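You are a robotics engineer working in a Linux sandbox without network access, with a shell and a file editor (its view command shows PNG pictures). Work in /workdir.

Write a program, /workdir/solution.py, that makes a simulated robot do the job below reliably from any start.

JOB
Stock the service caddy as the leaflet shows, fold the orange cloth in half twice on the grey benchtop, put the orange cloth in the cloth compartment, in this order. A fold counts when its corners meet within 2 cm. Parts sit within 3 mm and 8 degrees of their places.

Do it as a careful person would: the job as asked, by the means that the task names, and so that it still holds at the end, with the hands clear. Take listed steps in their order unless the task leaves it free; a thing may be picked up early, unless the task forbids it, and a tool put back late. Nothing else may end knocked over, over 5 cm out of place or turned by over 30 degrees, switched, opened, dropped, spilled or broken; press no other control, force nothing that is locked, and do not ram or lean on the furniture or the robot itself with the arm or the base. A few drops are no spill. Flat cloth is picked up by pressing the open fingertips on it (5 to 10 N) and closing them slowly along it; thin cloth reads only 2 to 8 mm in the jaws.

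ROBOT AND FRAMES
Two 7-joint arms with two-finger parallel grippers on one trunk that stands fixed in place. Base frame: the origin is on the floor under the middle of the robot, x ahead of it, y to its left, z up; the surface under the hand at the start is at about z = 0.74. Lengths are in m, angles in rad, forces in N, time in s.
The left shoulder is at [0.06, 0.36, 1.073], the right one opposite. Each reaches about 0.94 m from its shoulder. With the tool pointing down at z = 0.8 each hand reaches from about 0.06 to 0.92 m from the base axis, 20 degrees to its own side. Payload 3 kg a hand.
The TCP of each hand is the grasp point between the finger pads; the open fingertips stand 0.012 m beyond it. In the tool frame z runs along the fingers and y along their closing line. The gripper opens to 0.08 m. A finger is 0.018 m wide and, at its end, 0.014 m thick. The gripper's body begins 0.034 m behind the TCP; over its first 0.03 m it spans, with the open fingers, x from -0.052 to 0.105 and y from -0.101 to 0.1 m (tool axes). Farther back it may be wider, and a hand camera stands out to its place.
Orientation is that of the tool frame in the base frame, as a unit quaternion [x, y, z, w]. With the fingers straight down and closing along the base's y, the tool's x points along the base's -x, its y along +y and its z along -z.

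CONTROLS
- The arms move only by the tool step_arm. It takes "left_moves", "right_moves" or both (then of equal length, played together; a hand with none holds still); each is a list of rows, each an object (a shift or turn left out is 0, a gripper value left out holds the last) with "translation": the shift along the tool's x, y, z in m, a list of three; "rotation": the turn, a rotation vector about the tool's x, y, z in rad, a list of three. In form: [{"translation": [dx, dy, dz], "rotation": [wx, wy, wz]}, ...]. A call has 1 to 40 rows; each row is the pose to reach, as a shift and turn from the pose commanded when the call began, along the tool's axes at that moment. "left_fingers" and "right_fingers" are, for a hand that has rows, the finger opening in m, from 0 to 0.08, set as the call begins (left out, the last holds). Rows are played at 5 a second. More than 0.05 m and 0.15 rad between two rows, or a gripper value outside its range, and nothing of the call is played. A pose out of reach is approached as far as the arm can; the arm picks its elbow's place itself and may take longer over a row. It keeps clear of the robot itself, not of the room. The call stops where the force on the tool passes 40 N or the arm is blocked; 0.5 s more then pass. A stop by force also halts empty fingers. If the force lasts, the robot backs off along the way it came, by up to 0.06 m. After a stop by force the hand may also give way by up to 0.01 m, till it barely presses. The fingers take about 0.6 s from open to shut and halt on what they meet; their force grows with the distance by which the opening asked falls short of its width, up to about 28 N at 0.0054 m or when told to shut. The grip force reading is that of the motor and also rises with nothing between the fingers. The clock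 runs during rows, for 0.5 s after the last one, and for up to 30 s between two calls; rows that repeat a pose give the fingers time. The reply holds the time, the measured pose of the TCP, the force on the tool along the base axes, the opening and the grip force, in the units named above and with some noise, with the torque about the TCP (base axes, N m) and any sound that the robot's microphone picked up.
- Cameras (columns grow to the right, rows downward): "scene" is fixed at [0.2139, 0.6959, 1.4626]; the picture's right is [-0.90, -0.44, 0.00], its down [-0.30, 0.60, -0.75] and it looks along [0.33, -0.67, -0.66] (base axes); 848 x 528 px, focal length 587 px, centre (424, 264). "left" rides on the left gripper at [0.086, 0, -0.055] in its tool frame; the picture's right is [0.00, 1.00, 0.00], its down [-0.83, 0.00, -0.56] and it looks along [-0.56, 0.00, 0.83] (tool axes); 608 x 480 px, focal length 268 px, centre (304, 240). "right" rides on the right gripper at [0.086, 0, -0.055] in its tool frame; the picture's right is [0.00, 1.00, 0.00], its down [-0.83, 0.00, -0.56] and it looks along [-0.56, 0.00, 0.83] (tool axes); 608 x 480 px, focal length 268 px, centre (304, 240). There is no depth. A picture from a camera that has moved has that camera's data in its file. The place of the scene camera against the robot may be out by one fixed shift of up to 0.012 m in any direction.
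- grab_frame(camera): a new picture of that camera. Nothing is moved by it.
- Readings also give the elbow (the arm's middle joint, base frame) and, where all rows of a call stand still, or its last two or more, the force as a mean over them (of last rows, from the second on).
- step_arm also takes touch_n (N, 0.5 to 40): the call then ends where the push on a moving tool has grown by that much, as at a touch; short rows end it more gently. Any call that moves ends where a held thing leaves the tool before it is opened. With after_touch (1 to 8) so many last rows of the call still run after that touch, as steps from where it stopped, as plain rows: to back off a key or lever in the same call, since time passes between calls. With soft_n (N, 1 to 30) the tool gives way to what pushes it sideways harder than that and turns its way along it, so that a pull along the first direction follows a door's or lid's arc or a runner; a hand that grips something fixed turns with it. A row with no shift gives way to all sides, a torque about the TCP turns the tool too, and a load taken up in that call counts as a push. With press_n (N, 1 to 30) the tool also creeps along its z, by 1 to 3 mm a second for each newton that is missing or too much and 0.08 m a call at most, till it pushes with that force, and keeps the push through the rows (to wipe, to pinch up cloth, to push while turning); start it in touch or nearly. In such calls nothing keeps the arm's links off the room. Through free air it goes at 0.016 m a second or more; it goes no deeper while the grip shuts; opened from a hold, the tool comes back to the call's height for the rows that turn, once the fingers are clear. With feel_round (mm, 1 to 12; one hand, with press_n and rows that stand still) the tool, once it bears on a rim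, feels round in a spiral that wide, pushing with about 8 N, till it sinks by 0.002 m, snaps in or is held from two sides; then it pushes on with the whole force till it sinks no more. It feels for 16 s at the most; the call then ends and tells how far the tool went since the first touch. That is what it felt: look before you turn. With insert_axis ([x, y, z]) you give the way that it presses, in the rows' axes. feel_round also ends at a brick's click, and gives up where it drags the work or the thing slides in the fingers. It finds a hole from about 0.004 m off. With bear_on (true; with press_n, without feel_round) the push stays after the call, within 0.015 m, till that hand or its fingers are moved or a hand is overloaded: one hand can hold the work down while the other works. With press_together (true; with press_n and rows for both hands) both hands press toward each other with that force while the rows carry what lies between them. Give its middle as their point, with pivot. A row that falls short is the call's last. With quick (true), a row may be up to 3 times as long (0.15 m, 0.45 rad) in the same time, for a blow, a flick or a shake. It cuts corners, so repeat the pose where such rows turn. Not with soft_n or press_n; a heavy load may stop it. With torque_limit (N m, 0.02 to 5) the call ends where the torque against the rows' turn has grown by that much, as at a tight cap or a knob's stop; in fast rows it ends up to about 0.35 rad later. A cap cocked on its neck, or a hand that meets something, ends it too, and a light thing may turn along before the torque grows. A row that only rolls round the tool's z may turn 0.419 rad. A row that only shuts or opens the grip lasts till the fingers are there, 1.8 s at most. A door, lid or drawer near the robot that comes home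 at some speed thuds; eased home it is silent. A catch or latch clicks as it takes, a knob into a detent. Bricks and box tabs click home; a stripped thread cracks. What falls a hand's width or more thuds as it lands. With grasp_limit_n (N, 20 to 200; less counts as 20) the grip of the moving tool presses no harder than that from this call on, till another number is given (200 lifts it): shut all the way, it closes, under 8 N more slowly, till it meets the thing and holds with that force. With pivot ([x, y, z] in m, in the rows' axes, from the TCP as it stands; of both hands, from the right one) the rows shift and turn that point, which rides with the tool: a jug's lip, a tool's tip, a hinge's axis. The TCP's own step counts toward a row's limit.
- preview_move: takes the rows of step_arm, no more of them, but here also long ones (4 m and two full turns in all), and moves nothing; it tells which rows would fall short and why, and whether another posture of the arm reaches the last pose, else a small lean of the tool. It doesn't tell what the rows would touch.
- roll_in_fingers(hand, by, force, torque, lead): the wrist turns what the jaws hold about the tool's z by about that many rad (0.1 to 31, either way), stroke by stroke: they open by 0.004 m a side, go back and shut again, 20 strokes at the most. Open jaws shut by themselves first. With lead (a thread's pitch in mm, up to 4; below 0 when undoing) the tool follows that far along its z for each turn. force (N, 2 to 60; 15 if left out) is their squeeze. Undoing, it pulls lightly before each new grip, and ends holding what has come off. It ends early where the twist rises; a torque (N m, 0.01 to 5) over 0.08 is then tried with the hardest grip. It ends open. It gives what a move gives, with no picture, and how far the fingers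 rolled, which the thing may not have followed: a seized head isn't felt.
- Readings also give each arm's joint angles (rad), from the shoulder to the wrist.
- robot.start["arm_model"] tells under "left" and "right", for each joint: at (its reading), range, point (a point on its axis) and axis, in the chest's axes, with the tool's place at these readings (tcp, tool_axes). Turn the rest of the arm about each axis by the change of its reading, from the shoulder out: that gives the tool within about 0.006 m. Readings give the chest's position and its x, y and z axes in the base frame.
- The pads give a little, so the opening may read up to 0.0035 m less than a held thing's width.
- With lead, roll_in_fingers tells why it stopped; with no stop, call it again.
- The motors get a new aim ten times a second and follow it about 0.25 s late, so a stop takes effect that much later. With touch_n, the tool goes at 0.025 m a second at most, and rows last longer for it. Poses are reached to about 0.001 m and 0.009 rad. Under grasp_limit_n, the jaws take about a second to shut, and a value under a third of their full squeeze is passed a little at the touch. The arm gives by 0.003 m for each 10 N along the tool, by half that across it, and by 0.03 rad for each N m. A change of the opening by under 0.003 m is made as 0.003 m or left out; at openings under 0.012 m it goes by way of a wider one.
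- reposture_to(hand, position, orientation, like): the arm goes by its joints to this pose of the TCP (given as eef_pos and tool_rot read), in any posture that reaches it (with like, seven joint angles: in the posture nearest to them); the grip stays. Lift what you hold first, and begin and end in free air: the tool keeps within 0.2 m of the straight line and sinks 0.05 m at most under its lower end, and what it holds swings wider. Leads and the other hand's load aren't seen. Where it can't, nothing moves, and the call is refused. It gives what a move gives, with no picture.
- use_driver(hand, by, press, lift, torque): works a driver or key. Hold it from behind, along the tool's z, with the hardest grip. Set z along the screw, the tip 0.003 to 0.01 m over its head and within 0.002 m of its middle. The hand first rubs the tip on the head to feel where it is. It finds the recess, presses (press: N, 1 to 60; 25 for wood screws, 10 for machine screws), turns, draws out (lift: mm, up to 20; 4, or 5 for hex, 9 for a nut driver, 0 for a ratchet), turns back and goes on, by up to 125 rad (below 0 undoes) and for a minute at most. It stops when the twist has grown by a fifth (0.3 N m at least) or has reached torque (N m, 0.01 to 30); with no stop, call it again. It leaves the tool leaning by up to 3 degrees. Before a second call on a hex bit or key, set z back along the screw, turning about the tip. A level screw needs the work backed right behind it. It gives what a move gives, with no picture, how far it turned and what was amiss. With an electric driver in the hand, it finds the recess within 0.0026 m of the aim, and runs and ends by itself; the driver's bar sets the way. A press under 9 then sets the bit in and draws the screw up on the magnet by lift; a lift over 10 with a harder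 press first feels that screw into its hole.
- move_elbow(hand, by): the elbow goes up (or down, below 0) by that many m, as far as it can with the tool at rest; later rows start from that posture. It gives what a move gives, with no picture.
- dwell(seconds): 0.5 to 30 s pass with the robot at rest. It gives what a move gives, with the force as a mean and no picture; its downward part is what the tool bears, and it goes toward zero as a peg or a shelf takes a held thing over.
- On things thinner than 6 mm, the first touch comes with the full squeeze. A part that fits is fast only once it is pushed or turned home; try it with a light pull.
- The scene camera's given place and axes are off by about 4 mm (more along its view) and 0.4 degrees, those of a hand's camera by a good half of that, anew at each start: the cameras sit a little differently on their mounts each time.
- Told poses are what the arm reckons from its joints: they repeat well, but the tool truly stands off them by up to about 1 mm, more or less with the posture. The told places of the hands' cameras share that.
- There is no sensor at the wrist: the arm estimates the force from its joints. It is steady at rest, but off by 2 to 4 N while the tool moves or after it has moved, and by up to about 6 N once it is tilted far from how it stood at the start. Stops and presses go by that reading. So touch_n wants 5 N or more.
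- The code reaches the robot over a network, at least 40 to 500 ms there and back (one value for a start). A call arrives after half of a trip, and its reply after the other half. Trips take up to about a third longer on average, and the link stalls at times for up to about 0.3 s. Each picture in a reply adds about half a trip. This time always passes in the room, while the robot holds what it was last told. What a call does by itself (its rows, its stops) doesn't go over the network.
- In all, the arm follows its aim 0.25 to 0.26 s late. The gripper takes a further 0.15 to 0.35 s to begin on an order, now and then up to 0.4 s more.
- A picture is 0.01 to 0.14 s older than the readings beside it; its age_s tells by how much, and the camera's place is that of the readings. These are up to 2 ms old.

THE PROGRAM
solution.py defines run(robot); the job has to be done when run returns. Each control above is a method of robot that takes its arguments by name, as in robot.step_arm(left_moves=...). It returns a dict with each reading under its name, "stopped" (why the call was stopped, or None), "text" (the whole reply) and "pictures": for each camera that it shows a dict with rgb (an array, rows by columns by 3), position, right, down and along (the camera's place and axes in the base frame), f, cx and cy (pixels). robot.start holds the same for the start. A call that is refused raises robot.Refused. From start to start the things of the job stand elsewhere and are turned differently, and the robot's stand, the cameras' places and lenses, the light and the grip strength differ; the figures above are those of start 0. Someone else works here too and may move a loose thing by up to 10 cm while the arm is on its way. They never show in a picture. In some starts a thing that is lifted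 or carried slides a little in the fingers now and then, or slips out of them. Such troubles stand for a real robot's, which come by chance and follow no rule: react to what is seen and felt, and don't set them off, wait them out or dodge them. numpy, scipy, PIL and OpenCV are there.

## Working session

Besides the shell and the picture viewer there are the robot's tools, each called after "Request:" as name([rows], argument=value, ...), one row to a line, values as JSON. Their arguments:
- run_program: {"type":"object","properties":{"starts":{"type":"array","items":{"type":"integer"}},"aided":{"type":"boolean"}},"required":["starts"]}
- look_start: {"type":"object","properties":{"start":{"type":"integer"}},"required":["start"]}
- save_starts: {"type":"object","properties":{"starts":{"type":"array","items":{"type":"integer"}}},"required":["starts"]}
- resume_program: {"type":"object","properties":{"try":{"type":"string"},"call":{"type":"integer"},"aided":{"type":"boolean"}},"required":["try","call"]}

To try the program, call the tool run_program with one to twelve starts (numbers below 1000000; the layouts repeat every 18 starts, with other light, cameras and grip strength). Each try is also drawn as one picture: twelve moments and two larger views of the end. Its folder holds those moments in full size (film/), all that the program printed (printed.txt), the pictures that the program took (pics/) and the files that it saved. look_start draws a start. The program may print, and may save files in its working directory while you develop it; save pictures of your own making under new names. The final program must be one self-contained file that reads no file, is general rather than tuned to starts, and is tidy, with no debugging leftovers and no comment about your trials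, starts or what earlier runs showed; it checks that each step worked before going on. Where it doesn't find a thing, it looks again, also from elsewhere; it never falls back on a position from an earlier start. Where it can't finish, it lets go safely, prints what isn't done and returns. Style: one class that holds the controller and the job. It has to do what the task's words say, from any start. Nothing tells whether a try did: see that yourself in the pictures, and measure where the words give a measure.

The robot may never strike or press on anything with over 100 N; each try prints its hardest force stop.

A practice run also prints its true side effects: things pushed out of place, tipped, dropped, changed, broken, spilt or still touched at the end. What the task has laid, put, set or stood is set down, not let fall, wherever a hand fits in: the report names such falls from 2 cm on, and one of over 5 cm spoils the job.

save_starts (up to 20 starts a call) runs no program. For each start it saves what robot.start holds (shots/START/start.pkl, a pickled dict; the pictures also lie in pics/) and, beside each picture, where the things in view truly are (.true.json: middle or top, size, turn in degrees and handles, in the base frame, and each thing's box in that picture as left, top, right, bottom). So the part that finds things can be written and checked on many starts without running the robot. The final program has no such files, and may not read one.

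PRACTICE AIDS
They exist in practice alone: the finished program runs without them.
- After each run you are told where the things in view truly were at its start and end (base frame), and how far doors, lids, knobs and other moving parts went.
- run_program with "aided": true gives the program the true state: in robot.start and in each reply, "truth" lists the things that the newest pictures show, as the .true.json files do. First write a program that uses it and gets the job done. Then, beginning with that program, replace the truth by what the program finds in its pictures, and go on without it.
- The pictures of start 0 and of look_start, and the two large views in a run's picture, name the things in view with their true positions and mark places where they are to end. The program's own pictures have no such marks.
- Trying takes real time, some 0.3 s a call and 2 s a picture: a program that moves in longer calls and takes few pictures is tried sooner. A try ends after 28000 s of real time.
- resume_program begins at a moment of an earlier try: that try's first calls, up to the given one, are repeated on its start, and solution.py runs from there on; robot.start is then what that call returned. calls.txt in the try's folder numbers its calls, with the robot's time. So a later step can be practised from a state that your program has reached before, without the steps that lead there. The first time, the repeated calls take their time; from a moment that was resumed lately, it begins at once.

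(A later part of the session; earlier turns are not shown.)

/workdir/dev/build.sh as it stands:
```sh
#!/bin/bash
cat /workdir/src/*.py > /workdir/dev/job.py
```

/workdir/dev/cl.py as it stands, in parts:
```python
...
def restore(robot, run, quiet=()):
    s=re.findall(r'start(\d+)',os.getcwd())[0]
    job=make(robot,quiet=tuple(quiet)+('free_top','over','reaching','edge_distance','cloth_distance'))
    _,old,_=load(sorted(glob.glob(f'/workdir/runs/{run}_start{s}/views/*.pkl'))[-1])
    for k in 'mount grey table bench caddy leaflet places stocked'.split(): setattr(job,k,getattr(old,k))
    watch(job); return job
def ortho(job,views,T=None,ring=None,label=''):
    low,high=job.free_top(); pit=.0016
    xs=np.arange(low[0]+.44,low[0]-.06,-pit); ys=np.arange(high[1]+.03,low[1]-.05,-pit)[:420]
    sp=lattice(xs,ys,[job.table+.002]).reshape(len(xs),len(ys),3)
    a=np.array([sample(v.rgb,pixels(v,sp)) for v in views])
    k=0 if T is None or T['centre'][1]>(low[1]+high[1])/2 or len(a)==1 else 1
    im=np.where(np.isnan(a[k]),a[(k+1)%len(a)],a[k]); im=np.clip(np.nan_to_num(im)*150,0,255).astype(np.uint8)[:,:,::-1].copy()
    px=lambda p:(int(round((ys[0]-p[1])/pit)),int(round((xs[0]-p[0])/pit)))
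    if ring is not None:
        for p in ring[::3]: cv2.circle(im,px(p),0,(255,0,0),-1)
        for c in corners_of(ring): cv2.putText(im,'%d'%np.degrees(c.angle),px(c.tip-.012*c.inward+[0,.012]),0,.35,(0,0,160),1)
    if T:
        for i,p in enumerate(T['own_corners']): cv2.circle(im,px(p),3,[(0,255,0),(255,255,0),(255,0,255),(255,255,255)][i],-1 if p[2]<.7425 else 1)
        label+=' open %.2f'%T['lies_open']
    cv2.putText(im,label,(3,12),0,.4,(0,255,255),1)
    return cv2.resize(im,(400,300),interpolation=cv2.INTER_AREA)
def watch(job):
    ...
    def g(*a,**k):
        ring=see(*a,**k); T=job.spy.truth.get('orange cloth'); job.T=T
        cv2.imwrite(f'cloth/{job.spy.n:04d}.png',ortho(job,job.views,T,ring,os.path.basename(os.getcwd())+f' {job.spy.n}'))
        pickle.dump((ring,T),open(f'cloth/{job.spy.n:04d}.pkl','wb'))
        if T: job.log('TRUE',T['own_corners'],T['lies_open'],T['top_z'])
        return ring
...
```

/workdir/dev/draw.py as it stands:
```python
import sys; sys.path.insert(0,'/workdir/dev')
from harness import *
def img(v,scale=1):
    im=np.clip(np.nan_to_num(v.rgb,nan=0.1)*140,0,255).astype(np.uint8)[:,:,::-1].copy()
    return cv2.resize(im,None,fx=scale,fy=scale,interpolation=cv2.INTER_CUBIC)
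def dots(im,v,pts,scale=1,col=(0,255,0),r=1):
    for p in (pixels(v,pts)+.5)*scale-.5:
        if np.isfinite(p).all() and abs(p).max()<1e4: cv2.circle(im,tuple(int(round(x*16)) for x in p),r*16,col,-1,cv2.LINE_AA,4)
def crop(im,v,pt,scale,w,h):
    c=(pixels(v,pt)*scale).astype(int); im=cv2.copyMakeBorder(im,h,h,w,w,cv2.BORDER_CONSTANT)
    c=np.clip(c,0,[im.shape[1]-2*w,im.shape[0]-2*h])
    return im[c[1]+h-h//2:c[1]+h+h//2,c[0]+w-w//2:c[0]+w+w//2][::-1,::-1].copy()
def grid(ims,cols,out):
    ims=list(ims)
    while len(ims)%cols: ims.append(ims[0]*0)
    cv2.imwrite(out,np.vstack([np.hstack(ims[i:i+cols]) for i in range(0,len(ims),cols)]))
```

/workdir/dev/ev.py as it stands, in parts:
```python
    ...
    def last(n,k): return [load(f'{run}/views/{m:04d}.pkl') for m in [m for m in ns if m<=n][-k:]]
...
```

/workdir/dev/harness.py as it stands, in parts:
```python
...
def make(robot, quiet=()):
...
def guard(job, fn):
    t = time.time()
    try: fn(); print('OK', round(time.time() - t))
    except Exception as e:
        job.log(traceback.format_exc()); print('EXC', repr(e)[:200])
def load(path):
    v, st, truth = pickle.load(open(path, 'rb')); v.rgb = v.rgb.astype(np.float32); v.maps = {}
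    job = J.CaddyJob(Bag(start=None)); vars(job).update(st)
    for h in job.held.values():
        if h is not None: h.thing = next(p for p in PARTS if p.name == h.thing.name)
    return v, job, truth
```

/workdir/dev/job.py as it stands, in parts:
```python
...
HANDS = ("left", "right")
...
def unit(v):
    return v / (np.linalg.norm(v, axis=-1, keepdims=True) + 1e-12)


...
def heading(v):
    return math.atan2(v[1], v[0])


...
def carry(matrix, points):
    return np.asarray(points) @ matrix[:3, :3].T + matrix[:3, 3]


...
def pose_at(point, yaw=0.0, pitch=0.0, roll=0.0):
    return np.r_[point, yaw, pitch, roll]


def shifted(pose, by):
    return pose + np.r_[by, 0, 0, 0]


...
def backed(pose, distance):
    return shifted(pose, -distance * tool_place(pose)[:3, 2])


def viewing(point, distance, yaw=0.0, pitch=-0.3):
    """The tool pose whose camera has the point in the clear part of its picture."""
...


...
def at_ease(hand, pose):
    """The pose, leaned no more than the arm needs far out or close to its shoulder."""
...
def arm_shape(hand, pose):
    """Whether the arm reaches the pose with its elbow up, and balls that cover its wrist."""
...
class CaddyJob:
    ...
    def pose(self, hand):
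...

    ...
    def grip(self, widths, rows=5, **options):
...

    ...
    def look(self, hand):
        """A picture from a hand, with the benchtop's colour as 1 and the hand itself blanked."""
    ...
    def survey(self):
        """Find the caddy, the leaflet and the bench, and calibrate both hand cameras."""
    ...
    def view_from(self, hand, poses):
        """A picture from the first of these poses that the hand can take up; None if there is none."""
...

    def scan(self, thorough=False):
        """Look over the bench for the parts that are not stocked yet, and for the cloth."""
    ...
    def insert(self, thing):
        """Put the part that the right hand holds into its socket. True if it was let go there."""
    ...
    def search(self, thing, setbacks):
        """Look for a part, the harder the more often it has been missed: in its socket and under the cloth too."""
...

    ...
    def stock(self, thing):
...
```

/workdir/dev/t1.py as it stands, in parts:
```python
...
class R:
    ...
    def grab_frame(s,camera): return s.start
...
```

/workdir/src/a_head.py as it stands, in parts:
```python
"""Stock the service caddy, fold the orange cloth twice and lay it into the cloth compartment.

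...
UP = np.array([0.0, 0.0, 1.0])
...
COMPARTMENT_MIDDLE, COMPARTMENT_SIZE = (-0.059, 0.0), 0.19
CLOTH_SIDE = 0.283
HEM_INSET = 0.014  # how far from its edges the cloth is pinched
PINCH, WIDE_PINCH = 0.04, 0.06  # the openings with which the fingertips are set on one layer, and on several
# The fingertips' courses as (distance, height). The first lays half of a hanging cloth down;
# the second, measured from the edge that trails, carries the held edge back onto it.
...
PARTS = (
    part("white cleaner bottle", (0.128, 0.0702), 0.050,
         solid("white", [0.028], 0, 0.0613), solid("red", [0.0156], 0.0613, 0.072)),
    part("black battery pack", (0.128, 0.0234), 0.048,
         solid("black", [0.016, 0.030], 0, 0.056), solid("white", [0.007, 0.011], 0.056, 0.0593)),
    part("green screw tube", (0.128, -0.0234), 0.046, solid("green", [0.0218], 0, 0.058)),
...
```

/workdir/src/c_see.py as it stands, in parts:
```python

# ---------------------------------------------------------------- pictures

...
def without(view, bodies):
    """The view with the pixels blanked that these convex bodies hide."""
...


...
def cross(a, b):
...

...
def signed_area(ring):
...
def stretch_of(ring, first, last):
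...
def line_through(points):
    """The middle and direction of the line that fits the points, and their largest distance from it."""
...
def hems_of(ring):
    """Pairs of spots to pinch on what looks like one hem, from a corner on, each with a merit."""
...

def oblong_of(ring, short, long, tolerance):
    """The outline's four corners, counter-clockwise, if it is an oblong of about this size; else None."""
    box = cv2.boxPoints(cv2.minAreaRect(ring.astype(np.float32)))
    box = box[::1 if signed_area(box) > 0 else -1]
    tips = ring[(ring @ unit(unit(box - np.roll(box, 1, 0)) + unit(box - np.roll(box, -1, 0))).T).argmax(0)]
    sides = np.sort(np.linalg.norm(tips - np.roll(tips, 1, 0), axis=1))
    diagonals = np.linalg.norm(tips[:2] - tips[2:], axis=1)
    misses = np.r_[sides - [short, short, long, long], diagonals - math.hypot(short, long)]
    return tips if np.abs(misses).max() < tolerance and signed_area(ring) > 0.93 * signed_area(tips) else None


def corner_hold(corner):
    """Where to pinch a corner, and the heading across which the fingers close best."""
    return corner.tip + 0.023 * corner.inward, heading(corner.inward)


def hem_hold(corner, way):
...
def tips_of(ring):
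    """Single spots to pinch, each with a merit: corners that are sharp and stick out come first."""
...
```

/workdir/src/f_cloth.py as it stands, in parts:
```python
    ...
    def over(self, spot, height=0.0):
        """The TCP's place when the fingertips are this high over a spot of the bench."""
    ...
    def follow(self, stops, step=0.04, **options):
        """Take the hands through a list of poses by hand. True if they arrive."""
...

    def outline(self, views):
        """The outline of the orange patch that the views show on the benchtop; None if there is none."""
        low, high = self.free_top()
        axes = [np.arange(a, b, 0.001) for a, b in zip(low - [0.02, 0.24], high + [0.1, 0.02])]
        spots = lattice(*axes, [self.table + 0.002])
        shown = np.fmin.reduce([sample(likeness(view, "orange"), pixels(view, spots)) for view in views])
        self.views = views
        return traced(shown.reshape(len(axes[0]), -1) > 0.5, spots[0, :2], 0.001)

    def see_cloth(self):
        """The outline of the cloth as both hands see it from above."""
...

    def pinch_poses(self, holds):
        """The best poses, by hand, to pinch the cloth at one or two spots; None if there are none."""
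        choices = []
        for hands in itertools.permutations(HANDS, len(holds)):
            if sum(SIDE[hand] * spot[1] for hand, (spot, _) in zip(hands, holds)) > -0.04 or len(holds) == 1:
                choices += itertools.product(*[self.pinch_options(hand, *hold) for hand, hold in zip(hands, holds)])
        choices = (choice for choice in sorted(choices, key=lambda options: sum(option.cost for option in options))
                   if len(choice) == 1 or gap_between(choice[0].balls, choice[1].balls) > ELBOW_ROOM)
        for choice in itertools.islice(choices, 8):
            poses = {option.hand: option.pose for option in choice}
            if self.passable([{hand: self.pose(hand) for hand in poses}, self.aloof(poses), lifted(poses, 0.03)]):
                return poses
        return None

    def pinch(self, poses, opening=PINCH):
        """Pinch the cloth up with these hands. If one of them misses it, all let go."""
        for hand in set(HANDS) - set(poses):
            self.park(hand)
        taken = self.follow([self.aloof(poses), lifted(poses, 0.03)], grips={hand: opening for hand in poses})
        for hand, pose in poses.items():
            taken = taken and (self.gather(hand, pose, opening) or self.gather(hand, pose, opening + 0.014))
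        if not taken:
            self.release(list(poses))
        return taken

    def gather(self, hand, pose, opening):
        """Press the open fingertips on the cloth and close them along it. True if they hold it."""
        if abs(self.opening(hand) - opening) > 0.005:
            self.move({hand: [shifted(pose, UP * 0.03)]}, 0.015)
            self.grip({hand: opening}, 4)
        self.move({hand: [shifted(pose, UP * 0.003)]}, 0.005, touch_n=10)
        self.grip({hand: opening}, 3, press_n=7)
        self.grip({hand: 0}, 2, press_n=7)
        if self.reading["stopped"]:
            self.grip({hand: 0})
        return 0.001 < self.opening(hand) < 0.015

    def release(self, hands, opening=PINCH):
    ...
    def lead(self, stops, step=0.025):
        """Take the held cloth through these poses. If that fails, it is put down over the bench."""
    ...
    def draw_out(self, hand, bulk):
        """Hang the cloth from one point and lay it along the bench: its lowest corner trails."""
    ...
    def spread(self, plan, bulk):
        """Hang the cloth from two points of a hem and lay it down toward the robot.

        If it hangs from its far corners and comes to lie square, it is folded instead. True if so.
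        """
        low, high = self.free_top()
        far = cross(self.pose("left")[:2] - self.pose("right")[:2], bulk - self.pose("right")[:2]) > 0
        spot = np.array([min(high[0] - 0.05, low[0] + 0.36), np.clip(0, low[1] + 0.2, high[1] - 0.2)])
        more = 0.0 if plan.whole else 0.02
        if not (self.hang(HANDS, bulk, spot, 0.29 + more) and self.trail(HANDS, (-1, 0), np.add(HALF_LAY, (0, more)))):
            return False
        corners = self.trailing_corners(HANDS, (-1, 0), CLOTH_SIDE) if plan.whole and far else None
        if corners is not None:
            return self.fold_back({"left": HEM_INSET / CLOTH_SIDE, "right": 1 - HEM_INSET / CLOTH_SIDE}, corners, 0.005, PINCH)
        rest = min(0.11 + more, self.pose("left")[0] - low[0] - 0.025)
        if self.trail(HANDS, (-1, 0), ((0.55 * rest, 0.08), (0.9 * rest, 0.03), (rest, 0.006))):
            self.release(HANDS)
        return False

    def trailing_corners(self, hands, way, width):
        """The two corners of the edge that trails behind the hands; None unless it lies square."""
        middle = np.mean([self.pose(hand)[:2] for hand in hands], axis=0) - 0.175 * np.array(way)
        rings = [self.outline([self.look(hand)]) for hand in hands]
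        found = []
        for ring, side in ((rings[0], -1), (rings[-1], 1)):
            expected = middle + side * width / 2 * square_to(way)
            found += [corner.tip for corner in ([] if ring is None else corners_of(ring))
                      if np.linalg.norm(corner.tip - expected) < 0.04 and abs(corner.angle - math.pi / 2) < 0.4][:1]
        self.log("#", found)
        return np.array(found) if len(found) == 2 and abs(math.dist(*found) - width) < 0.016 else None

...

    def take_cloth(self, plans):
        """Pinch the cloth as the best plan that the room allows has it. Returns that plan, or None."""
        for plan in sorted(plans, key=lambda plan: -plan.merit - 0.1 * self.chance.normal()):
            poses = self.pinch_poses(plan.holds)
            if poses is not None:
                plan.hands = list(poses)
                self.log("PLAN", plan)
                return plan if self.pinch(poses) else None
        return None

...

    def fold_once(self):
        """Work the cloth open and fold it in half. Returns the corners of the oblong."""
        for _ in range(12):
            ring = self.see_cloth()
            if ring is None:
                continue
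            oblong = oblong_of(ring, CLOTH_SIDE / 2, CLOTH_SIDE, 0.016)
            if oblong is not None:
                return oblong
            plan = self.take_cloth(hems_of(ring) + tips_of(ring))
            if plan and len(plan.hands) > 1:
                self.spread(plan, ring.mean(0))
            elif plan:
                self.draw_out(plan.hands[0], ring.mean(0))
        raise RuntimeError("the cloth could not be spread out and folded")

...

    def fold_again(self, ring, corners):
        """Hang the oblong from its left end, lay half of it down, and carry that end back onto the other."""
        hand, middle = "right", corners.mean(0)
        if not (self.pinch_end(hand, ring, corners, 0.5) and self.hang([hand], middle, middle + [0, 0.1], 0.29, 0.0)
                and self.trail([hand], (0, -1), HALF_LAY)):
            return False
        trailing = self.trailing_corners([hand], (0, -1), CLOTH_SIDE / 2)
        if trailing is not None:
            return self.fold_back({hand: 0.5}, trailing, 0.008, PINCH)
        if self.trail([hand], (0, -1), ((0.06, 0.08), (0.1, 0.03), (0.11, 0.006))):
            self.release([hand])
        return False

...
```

```bash
cd /workdir; cat > /tmp/lay.py <<'EOF'
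import json,glob,sys
sys.path.insert(0,'/workdir/dev')
from job import *
for s in range(18):
    T={}
    for f in glob.glob(f'/workdir/shots/{s}/**/*.true.json',recursive=True):
        j=json.load(open(f)); j=j if isinstance(j,list) else j.get('things',j)
        for t in j: T[t['name']]=t
    b=T['grey benchtop']; b=b.get('top') or b['centre']; L=T['service caddy leaflet']['centre']
    near=b[0]-.29; foot=L[0]-.0965; low=np.array([near,b[1]-.278+.1]); high=np.array([min(foot,near+.42),b[1]+.4175])
    sx=min(high[0]-.05,low[0]+.36); sy=np.clip(0,low[1]+.25,high[1]-.2); far=sx-.045
    ok=lambda h,p:int(arm_shape(h,p)[0])
    print(s,'near %.3f depth %.3f lowy %.3f leafy %.2f far %.3f sy %.3f'%(near,foot-near,low[1],L[1],far,sy),
      [(ok(h,pose_at((far-.07,sy-.13,.752))),ok(h,pose_at((far-.07,sy+.09,.785),0,0,-.35))) for h in HANDS],[ok('right',pose_at((far-.016,sy+.115,.752),.785,p)) for p in (0,.2,.4)])
EOF
python /tmp/lay.py
```

```text
0 near 0.352 depth 0.351 lowy -0.253 leafy -0.01 far 0.608 sy 0.000 [(1, 1), (1, 1)] [1, 1, 1]
1 near 0.403 depth 0.380 lowy -0.253 leafy -0.04 far 0.687 sy 0.000 [(1, 1), (1, 1)] [0, 1, 1]
2 near 0.253 depth 0.302 lowy -0.303 leafy -0.07 far 0.460 sy 0.000 [(1, 0), (1, 1)] [1, 1, 1]
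3 near 0.303 depth 0.378 lowy -0.303 leafy -0.06 far 0.585 sy 0.000 [(1, 1), (1, 1)] [1, 1, 1]
4 near 0.253 depth 0.379 lowy -0.303 leafy -0.08 far 0.537 sy 0.000 [(1, 1), (1, 1)] [1, 1, 1]
5 near 0.253 depth 0.348 lowy -0.303 leafy 0.00 far 0.506 sy 0.000 [(1, 1), (1, 1)] [1, 1, 1]
6 near 0.353 depth 0.378 lowy -0.303 leafy -0.07 far 0.636 sy 0.000 [(1, 1), (1, 1)] [1, 1, 1]
7 near 0.302 depth 0.343 lowy -0.253 leafy -0.02 far 0.550 sy 0.000 [(1, 1), (1, 1)] [1, 1, 1]
8 near 0.303 depth 0.322 lowy -0.303 leafy -0.07 far 0.530 sy 0.000 [(1, 1), (1, 1)] [1, 1, 1]
9 near 0.352 depth 0.387 lowy -0.303 leafy -0.02 far 0.644 sy 0.000 [(1, 1), (1, 1)] [1, 1, 1]
10 near 0.253 depth 0.386 lowy -0.353 leafy -0.14 far 0.544 sy 0.000 [(1, 1), (1, 1)] [1, 1, 1]
11 near 0.253 depth 0.386 lowy -0.353 leafy -0.07 far 0.544 sy 0.000 [(1, 1), (1, 1)] [1, 1, 1]
12 near 0.253 depth 0.386 lowy -0.403 leafy -0.19 far 0.544 sy -0.008 [(1, 1), (1, 1)] [1, 1, 1]
13 near 0.403 depth 0.384 lowy -0.253 leafy 0.00 far 0.691 sy 0.000 [(1, 1), (1, 1)] [0, 1, 1]
14 near 0.253 depth 0.347 lowy -0.353 leafy -0.09 far 0.505 sy 0.000 [(1, 1), (1, 1)] [1, 1, 1]
15 near 0.253 depth 0.372 lowy -0.253 leafy -0.01 far 0.530 sy 0.000 [(1, 1), (1, 1)] [1, 1, 1]
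16 near 0.403 depth 0.357 lowy -0.253 leafy -0.02 far 0.665 sy 0.000 [(1, 1), (1, 1)] [1, 1, 1]
17 near 0.403 depth 0.382 lowy -0.253 leafy -0.03 far 0.689 sy 0.000 [(1, 1), (1, 1)] [0, 1, 1]
```

```bash
cd /workdir; python - <<'EOF'
import re
p='src/f_cloth.py'; s=open(p).read()
s=s[:s.index('    def fold_once(self):')]+'''    def fold_once(self, ring):
        """Work the cloth open by one step. True if that step could end with folding it in half."""
        plan = self.take_cloth(hems_of(ring) + tips_of(ring))
        if plan is not None and len(plan.hands) == 1:
            self.draw_out(plan.hands[0], ring.mean(0))
        return plan is not None and len(plan.hands) > 1 and self.spread(plan, ring.mean(0))

    def fold_again(self, corners):
        """Turn the oblong's right end over onto its left one. True if it was let go there."""
        hand, (far_left, near_left, near_right, far_right) = "right", corners
        end, target = (near_right + far_right) / 2, (near_left + far_left) / 2
        way = unit(target - end)
        start = pose_at(self.over(end + (TUNE.op / 2 - TUNE.margin) * way), heading(far_right - near_right), 0, TUNE.roll)

        def arc(edge):
            goal = pose_at(self.over(edge - TUNE.short * way, TUNE.h), heading(far_left - near_left), 0, -TUNE.tilt)
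            return [{hand: shifted(start + share * (goal - start), UP * TUNE.rise * math.sqrt(share * (1 - share)))}
                    for share in (1 - np.cos(np.linspace(0, math.pi, 17)[1:])) / 2]

        if not (self.pinch({hand: start}, TUNE.op) and self.lead(arc(target)[:11], 0.02)):
            return False
        ring = self.outline([self.look(hand)])
        ahead = [] if ring is None else (ring - target)[np.abs(cross(ring - target, way)) < 0.04] @ way
        ahead = [distance for distance in ahead if abs(distance + 0.012) < 0.025]
        self.log("#ahead", np.median(ahead) if ahead else None, len(ahead))
        stops = arc(target + way * (np.median(ahead) if len(ahead) > 10 else -0.012))
        if not self.lead(stops[11:] + stops[-1:], 0.02):
            return False
        self.grip({hand: 0.07}, 4)
        self.follow([{hand: backed(stops[-1][hand], 0.03)}, {hand: shifted(backed(stops[-1][hand], 0.05), UP * 0.08)}], 0.02)
        return True

    def stow(self, corners):
        """Carry the square to its compartment by the corner where all layers end. True if it was let go there."""
        hand, middle = "right", corners.mean(0)
        outward = unit(corners[0] - middle)
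        spot = corners[0] - TUNE.inset * outward
        if not self.pinch({hand: at_ease(hand, pose_at(self.over(spot), heading(outward)))}, 0.08):
            return False
        yaw = heading(self.caddy[:2, 0]) + 0.75 * math.pi
        way = np.array([math.cos(yaw), math.sin(yaw)])
        goal = carry(self.caddy, np.r_[COMPARTMENT_MIDDLE, 0])[:2] + math.dist(spot, middle) * way
        rise = [pose_at(self.over(spot + share * (middle - spot), height), heading(outward))
                for share, height in ((0, 0.02), (0.3, 0.06), (0.7, 0.13), (1, 0.22), (1, 0.22))]
        descent = [pose_at(self.over(goal - before * way, height), yaw) for before, height in TUNE.lay]
        if not self.lead([{hand: at_ease(hand, pose)} for pose in rise + descent[:3]]):
            return False
        self.spy.pic(hand)
        if not self.lead([{hand: at_ease(hand, pose)} for pose in descent[3:]], 0.015):
            return False
        self.release([hand], 0.05)
        return True

    def stowed(self):
        """Whether a look from above shows the cloth as a square inside its compartment."""
        middle = carry(self.caddy, np.r_[COMPARTMENT_MIDDLE, 0])
        view = self.view_from("right", [at_ease("right", viewing(middle, distance, 0, -0.45)) for distance in (0.26, 0.3, 0.35)])
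        ring = None if view is None else self.outline([view], 0.01)
        if ring is None or oblong_of(ring, CLOTH_SIDE / 2, CLOTH_SIDE / 2, 0.025) is None:
            return False
        local = carry(np.linalg.inv(self.caddy), np.c_[ring, np.full(len(ring), self.table)])
        return np.abs(local[:, :2] - COMPARTMENT_MIDDLE).max() < COMPARTMENT_SIZE / 2 + 0.002

    def pack_cloth(self):
        """Fold the cloth twice and stow it. Where a step has not come out right, the folding begins anew."""
        folds = 0
        for _ in range(60):
            ring = self.see_cloth()
            if ring is None:
                continue
            corners = oblong_of(ring, CLOTH_SIDE / 2, CLOTH_SIDE / folds, TUNE.tol) if folds else None
            if corners is None:
                folds = int(self.fold_once(ring))
            elif folds == 1:
                folds += self.fold_again(corners)
            elif self.stow(corners):
                folds = 0
                if self.stowed():
                    return
        raise RuntimeError("the cloth could not be folded and stowed")
'''
s=s.replace('''    def outline(self, views):
        """The outline of the orange patch that the views show on the benchtop; None if there is none."""
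''','''    def outline(self, views, height=0.002):
        """The outline of the orange patch that the views show at a height over the bench; None if there is none."""
        parts = [carry(self.places[thing.name], thing.points) for thing in PARTS if thing.name in self.stocked]
        views = [without(view, parts) for view in views]
''').replace('[self.table + 0.002])\n        shown','[self.table + height])\n        shown')
s=s.replace('np.clip(0, low[1] + 0.2, high[1] - 0.2)','np.clip(0, low[1] + 0.25, high[1] - 0.2)')
s=s.replace('''        self.grip({hand: opening}, 3, press_n=7)
        self.grip({hand: 0}, 2, press_n=7)''','''        press = TUNE.press if opening > PINCH else 7
        self.grip({hand: opening}, 3, press_n=press)
        self.grip({hand: 0}, 2, press_n=press)''')
s=s.replace('self.gather(hand, pose, opening + 0.014))','self.gather(hand, pose, min(opening + 0.014, 0.08)))')
s=s.replace('''        self.log("#", found)\n''','''        self.log("trailing", found)\n''')
open(p,'w').write(s)
p='src/c_see.py'; s=open(p).read()
a=s.index('def oblong_of'); b=s.index('def corner_hold')
s=s[:a]+'''def oblong_of(ring, short, long, tolerance):
    """Where the sides of the outline meet, counter-clockwise from the far left; None unless it is such an oblong."""
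    box = cv2.boxPoints(cv2.minAreaRect(ring.astype(np.float32)))
    box = box[::1 if signed_area(box) > 0 else -1]
    box = np.roll(box, -np.argmax(box.sum(1)), 0)
    ends = (ring @ unit(unit(box - np.roll(box, 1, 0)) + unit(box - np.roll(box, -1, 0))).T).argmax(0)
    tips, counts = ring[ends], (np.roll(ends, -1) - ends) % len(ring)
    sides = np.linalg.norm(tips - np.roll(tips, -1, 0), axis=1)
    misses = np.r_[sides - [short, long, short, long], np.linalg.norm(tips[:2] - tips[2:], axis=1) - math.hypot(short, long)]
    if np.abs(misses).max() > tolerance or signed_area(ring) < 0.93 * signed_area(tips):
        return None
    lines = [line_through(stretch_of(ring, end + 10, end + count - 10)) for end, count in zip(ends, counts)]
    return np.array([p + d * cross(q - p, e) / cross(d, e) for (p, d, _), (q, e, _) in zip(lines[-1:] + lines, lines)])


'''+s[b:]
open(p,'w').write(s)
p='src/a_head.py'; s=open(p).read()
s=s.replace('''PINCH, WIDE_PINCH = 0.04, 0.06  # the openings with which the fingertips are set on one layer, and on several
''','''PINCH = 0.04  # the opening with which the fingertips are set on it
TUNE = Bag(op=0.046, margin=0.009, roll=0.015, press=8, short=0.046, h=0.038, tilt=0.35, rise=0.17, inset=0.025, tol=0.02,
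           lay=((0.12, 0.22), (0.12, 0.22), (0.12, 0.22), (0.12, 0.165), (0.09, 0.125), (0.05, 0.08), (0.02, 0.04), (0, 0.012), (0, 0.012)))
''')
open(p,'w').write(s)
EOF
sh dev/build.sh
cat > dev/full.py <<'EOF'
from cl import *
def OC(job): return np.array(job.spy.truth['orange cloth']['own_corners'])
def rel(job):
    o=OC(job); o=o[np.argsort(o[:,2])]; return str(((o-o[0])[1:]*1000).round().astype(int).tolist()).replace(' ','')+' d%.0f/%.0f'%(1e3*cdist(o[:,:2],o[:,:2]).max(),1e3*cdist(o,o).max())
def pairs(job):
    o=OC(job); best=min((((0,1),(2,3)),((0,3),(1,2))),key=lambda ps:sum(math.dist(o[a],o[b]) for a,b in ps))
    ps=sorted(best,key=lambda p:-o[p[0],1]); out=[]
    for p in ps:
        a,b=sorted(p,key=lambda i:o[i,2]); out.append(((o[b]-o[a])*1000).round().astype(int).tolist())
    return str(out).replace(' ','')
def instrument(job):
    def pic(hand,tag='s'):
        v=job.robot.grab_frame(camera=hand)['pictures'][hand]['rgb']; cv2.imwrite(f'cloth/{tag}{job.spy.n:04d}.jpg',v[::-1,::-1,::-1])
        T=job.spy.truth.get('orange cloth'); T and job.log('pic',job.pose(hand),T['corners'],T['own_corners'])
    job.spy.pic=pic; last={'m':None}; see=job.see_cloth
    def wrap_(name):
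        m=getattr(job,name)
        def g(*a,**k):
            r=m(*a,**k); last['m']=(name,r)
            if name=='stowed' and 'orange cloth' in job.spy.truth:
                T=job.spy.truth['orange cloth']; c=carry(np.linalg.inv(job.caddy),np.array(T['corners']))[:,:2]-COMPARTMENT_MIDDLE
                job.log('#STOWED',r,rel(job),'out %.0f'%(1e3*(np.abs(c).max()-.095))); job.log('corners',c.round(3).tolist()); pic('right','e')
            return r
        setattr(job,name,g)
    for n in ('fold_once','fold_again','stow','stowed'): wrap_(n)
    def see2(*a,**k):
        ring=see(*a,**k)
        if last['m'] and last['m'][1] and job.T and ring is not None:
            n=last['m'][0]
            if n=='fold_once': job.log('#F1',pairs(job),oblong_of(ring,.1415,.283,TUNE.tol) is not None); os.rename(f'cloth/{job.spy.n:04d}.png',f'cloth/a{job.spy.n:04d}.png')
            if n=='fold_again': job.log('#F2',rel(job),oblong_of(ring,.1415,.1415,TUNE.tol) is not None); os.rename(f'cloth/{job.spy.n:04d}.png',f'cloth/b{job.spy.n:04d}.png'); pic('left','f')
        last['m']=None
        return ring
    job.see_cloth=see2
def start_no(): return int(re.findall(r'start(\d+)',os.getcwd())[0])
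def full(robot,cap,repeat=False,**tune):
    vars(TUNE).update(tune)
    job=make(robot,quiet=('lead','pinch_poses','take_cloth')); watch(job); instrument(job); job.spy.cap=cap
    def go():
        job.survey(); job.scan()
        for t in PARTS: job.stock(t)
        job.log('STOCKED',tune)
        job.pack_cloth()
        while repeat: job.pack_cloth()
    guard(job,go)
EOF
cat > dev/cs.py <<'EOF'
"""cs.py glob: one line per run of the cloth rounds"""
import sys,glob,re
for run in sorted(sum([glob.glob('/workdir/runs/'+g) for g in sys.argv[1:]],[])):
    ev=[];on=False
    for l in open(run+'/log.txt'):
        w=l.split()
        if 'STOCKED' in l: on=True; ev.append('t'+w[1][:-2])
        if 'Error' in l and 'cap' not in l and 'raise' not in l: ev.append(l.strip()[:80])
        if not on or len(w)<3: continue
        if w[2]=='TRUE': ev.append(f'|{w[0]}:{w[-2][1:] if w[-2][0]=="0" else w[-2]}')
        elif w[2]=='PLAN': ev.append(('W' if 'whole=True' in l else 'H' if 'whole=False' in l else 'T'))
        elif "press_n" in l and "fingers': 0.0}" in l:
            x=1e4*float(re.search(r' w(\S+)',l).group(1))
            if x<10 or x>26 or 'STOP' in l: ev.append('w%.0f'%x+('!' if 'STOP' in l else ''))
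        elif 'held thing left' in l: ev.append('SLIP')
        elif 'out of reach' in l: ev.append('SHORT')
        elif 'STOP' in l and 'changed by' not in l: ev.append('STOP')
        elif w[2] in('pinch','hang','trail','fold_back','stow','fold_again') and '-> False' in l: ev.append('no'+w[2])
        elif w[2]=='trailing_corners' and '-> None' in l: ev.append('notc')
        elif w[2]=='#ahead': ev.append('a'+(w[3] if w[3]=='None' else '%.0f'%(1e3*float(w[3]))))
        elif w[2].startswith('#'): ev.append(' '.join(w[2:]))
    print(run.split('_')[-1][5:]+':',' '.join(ev))
EOF
cat > solution.py <<'EOF'
import sys
sys.path.insert(0, '/workdir/dev')
from full import *
def run(robot):
    v = [dict(), dict(roll=0, press=11), dict(h=.05, short=.056, rise=.14)][start_no() % 3]
    full(robot, 900, True, **v)
EOF
python - <<'EOF'
import sys; sys.path.insert(0,'/workdir/dev')
from full import *
import pickle,glob
for f in sorted(glob.glob('/workdir/runs/025_start5/cloth/*.pkl'))[:2]:
    ring,T=pickle.load(open(f,'rb')); print(oblong_of(ring,.1415,.283,.02),oblong_of(ring,.1415,.1415,.02))
EOF
```

```text
[[ 0.5061  0.1601]
 [ 0.3658  0.161 ]
 [ 0.3684 -0.1362]
 [ 0.5004 -0.1321]] None
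None [[ 0.5205  0.148 ]
 [ 0.3613  0.1576]
 [ 0.3597  0.0165]
 [ 0.509  -0.0015]]
```

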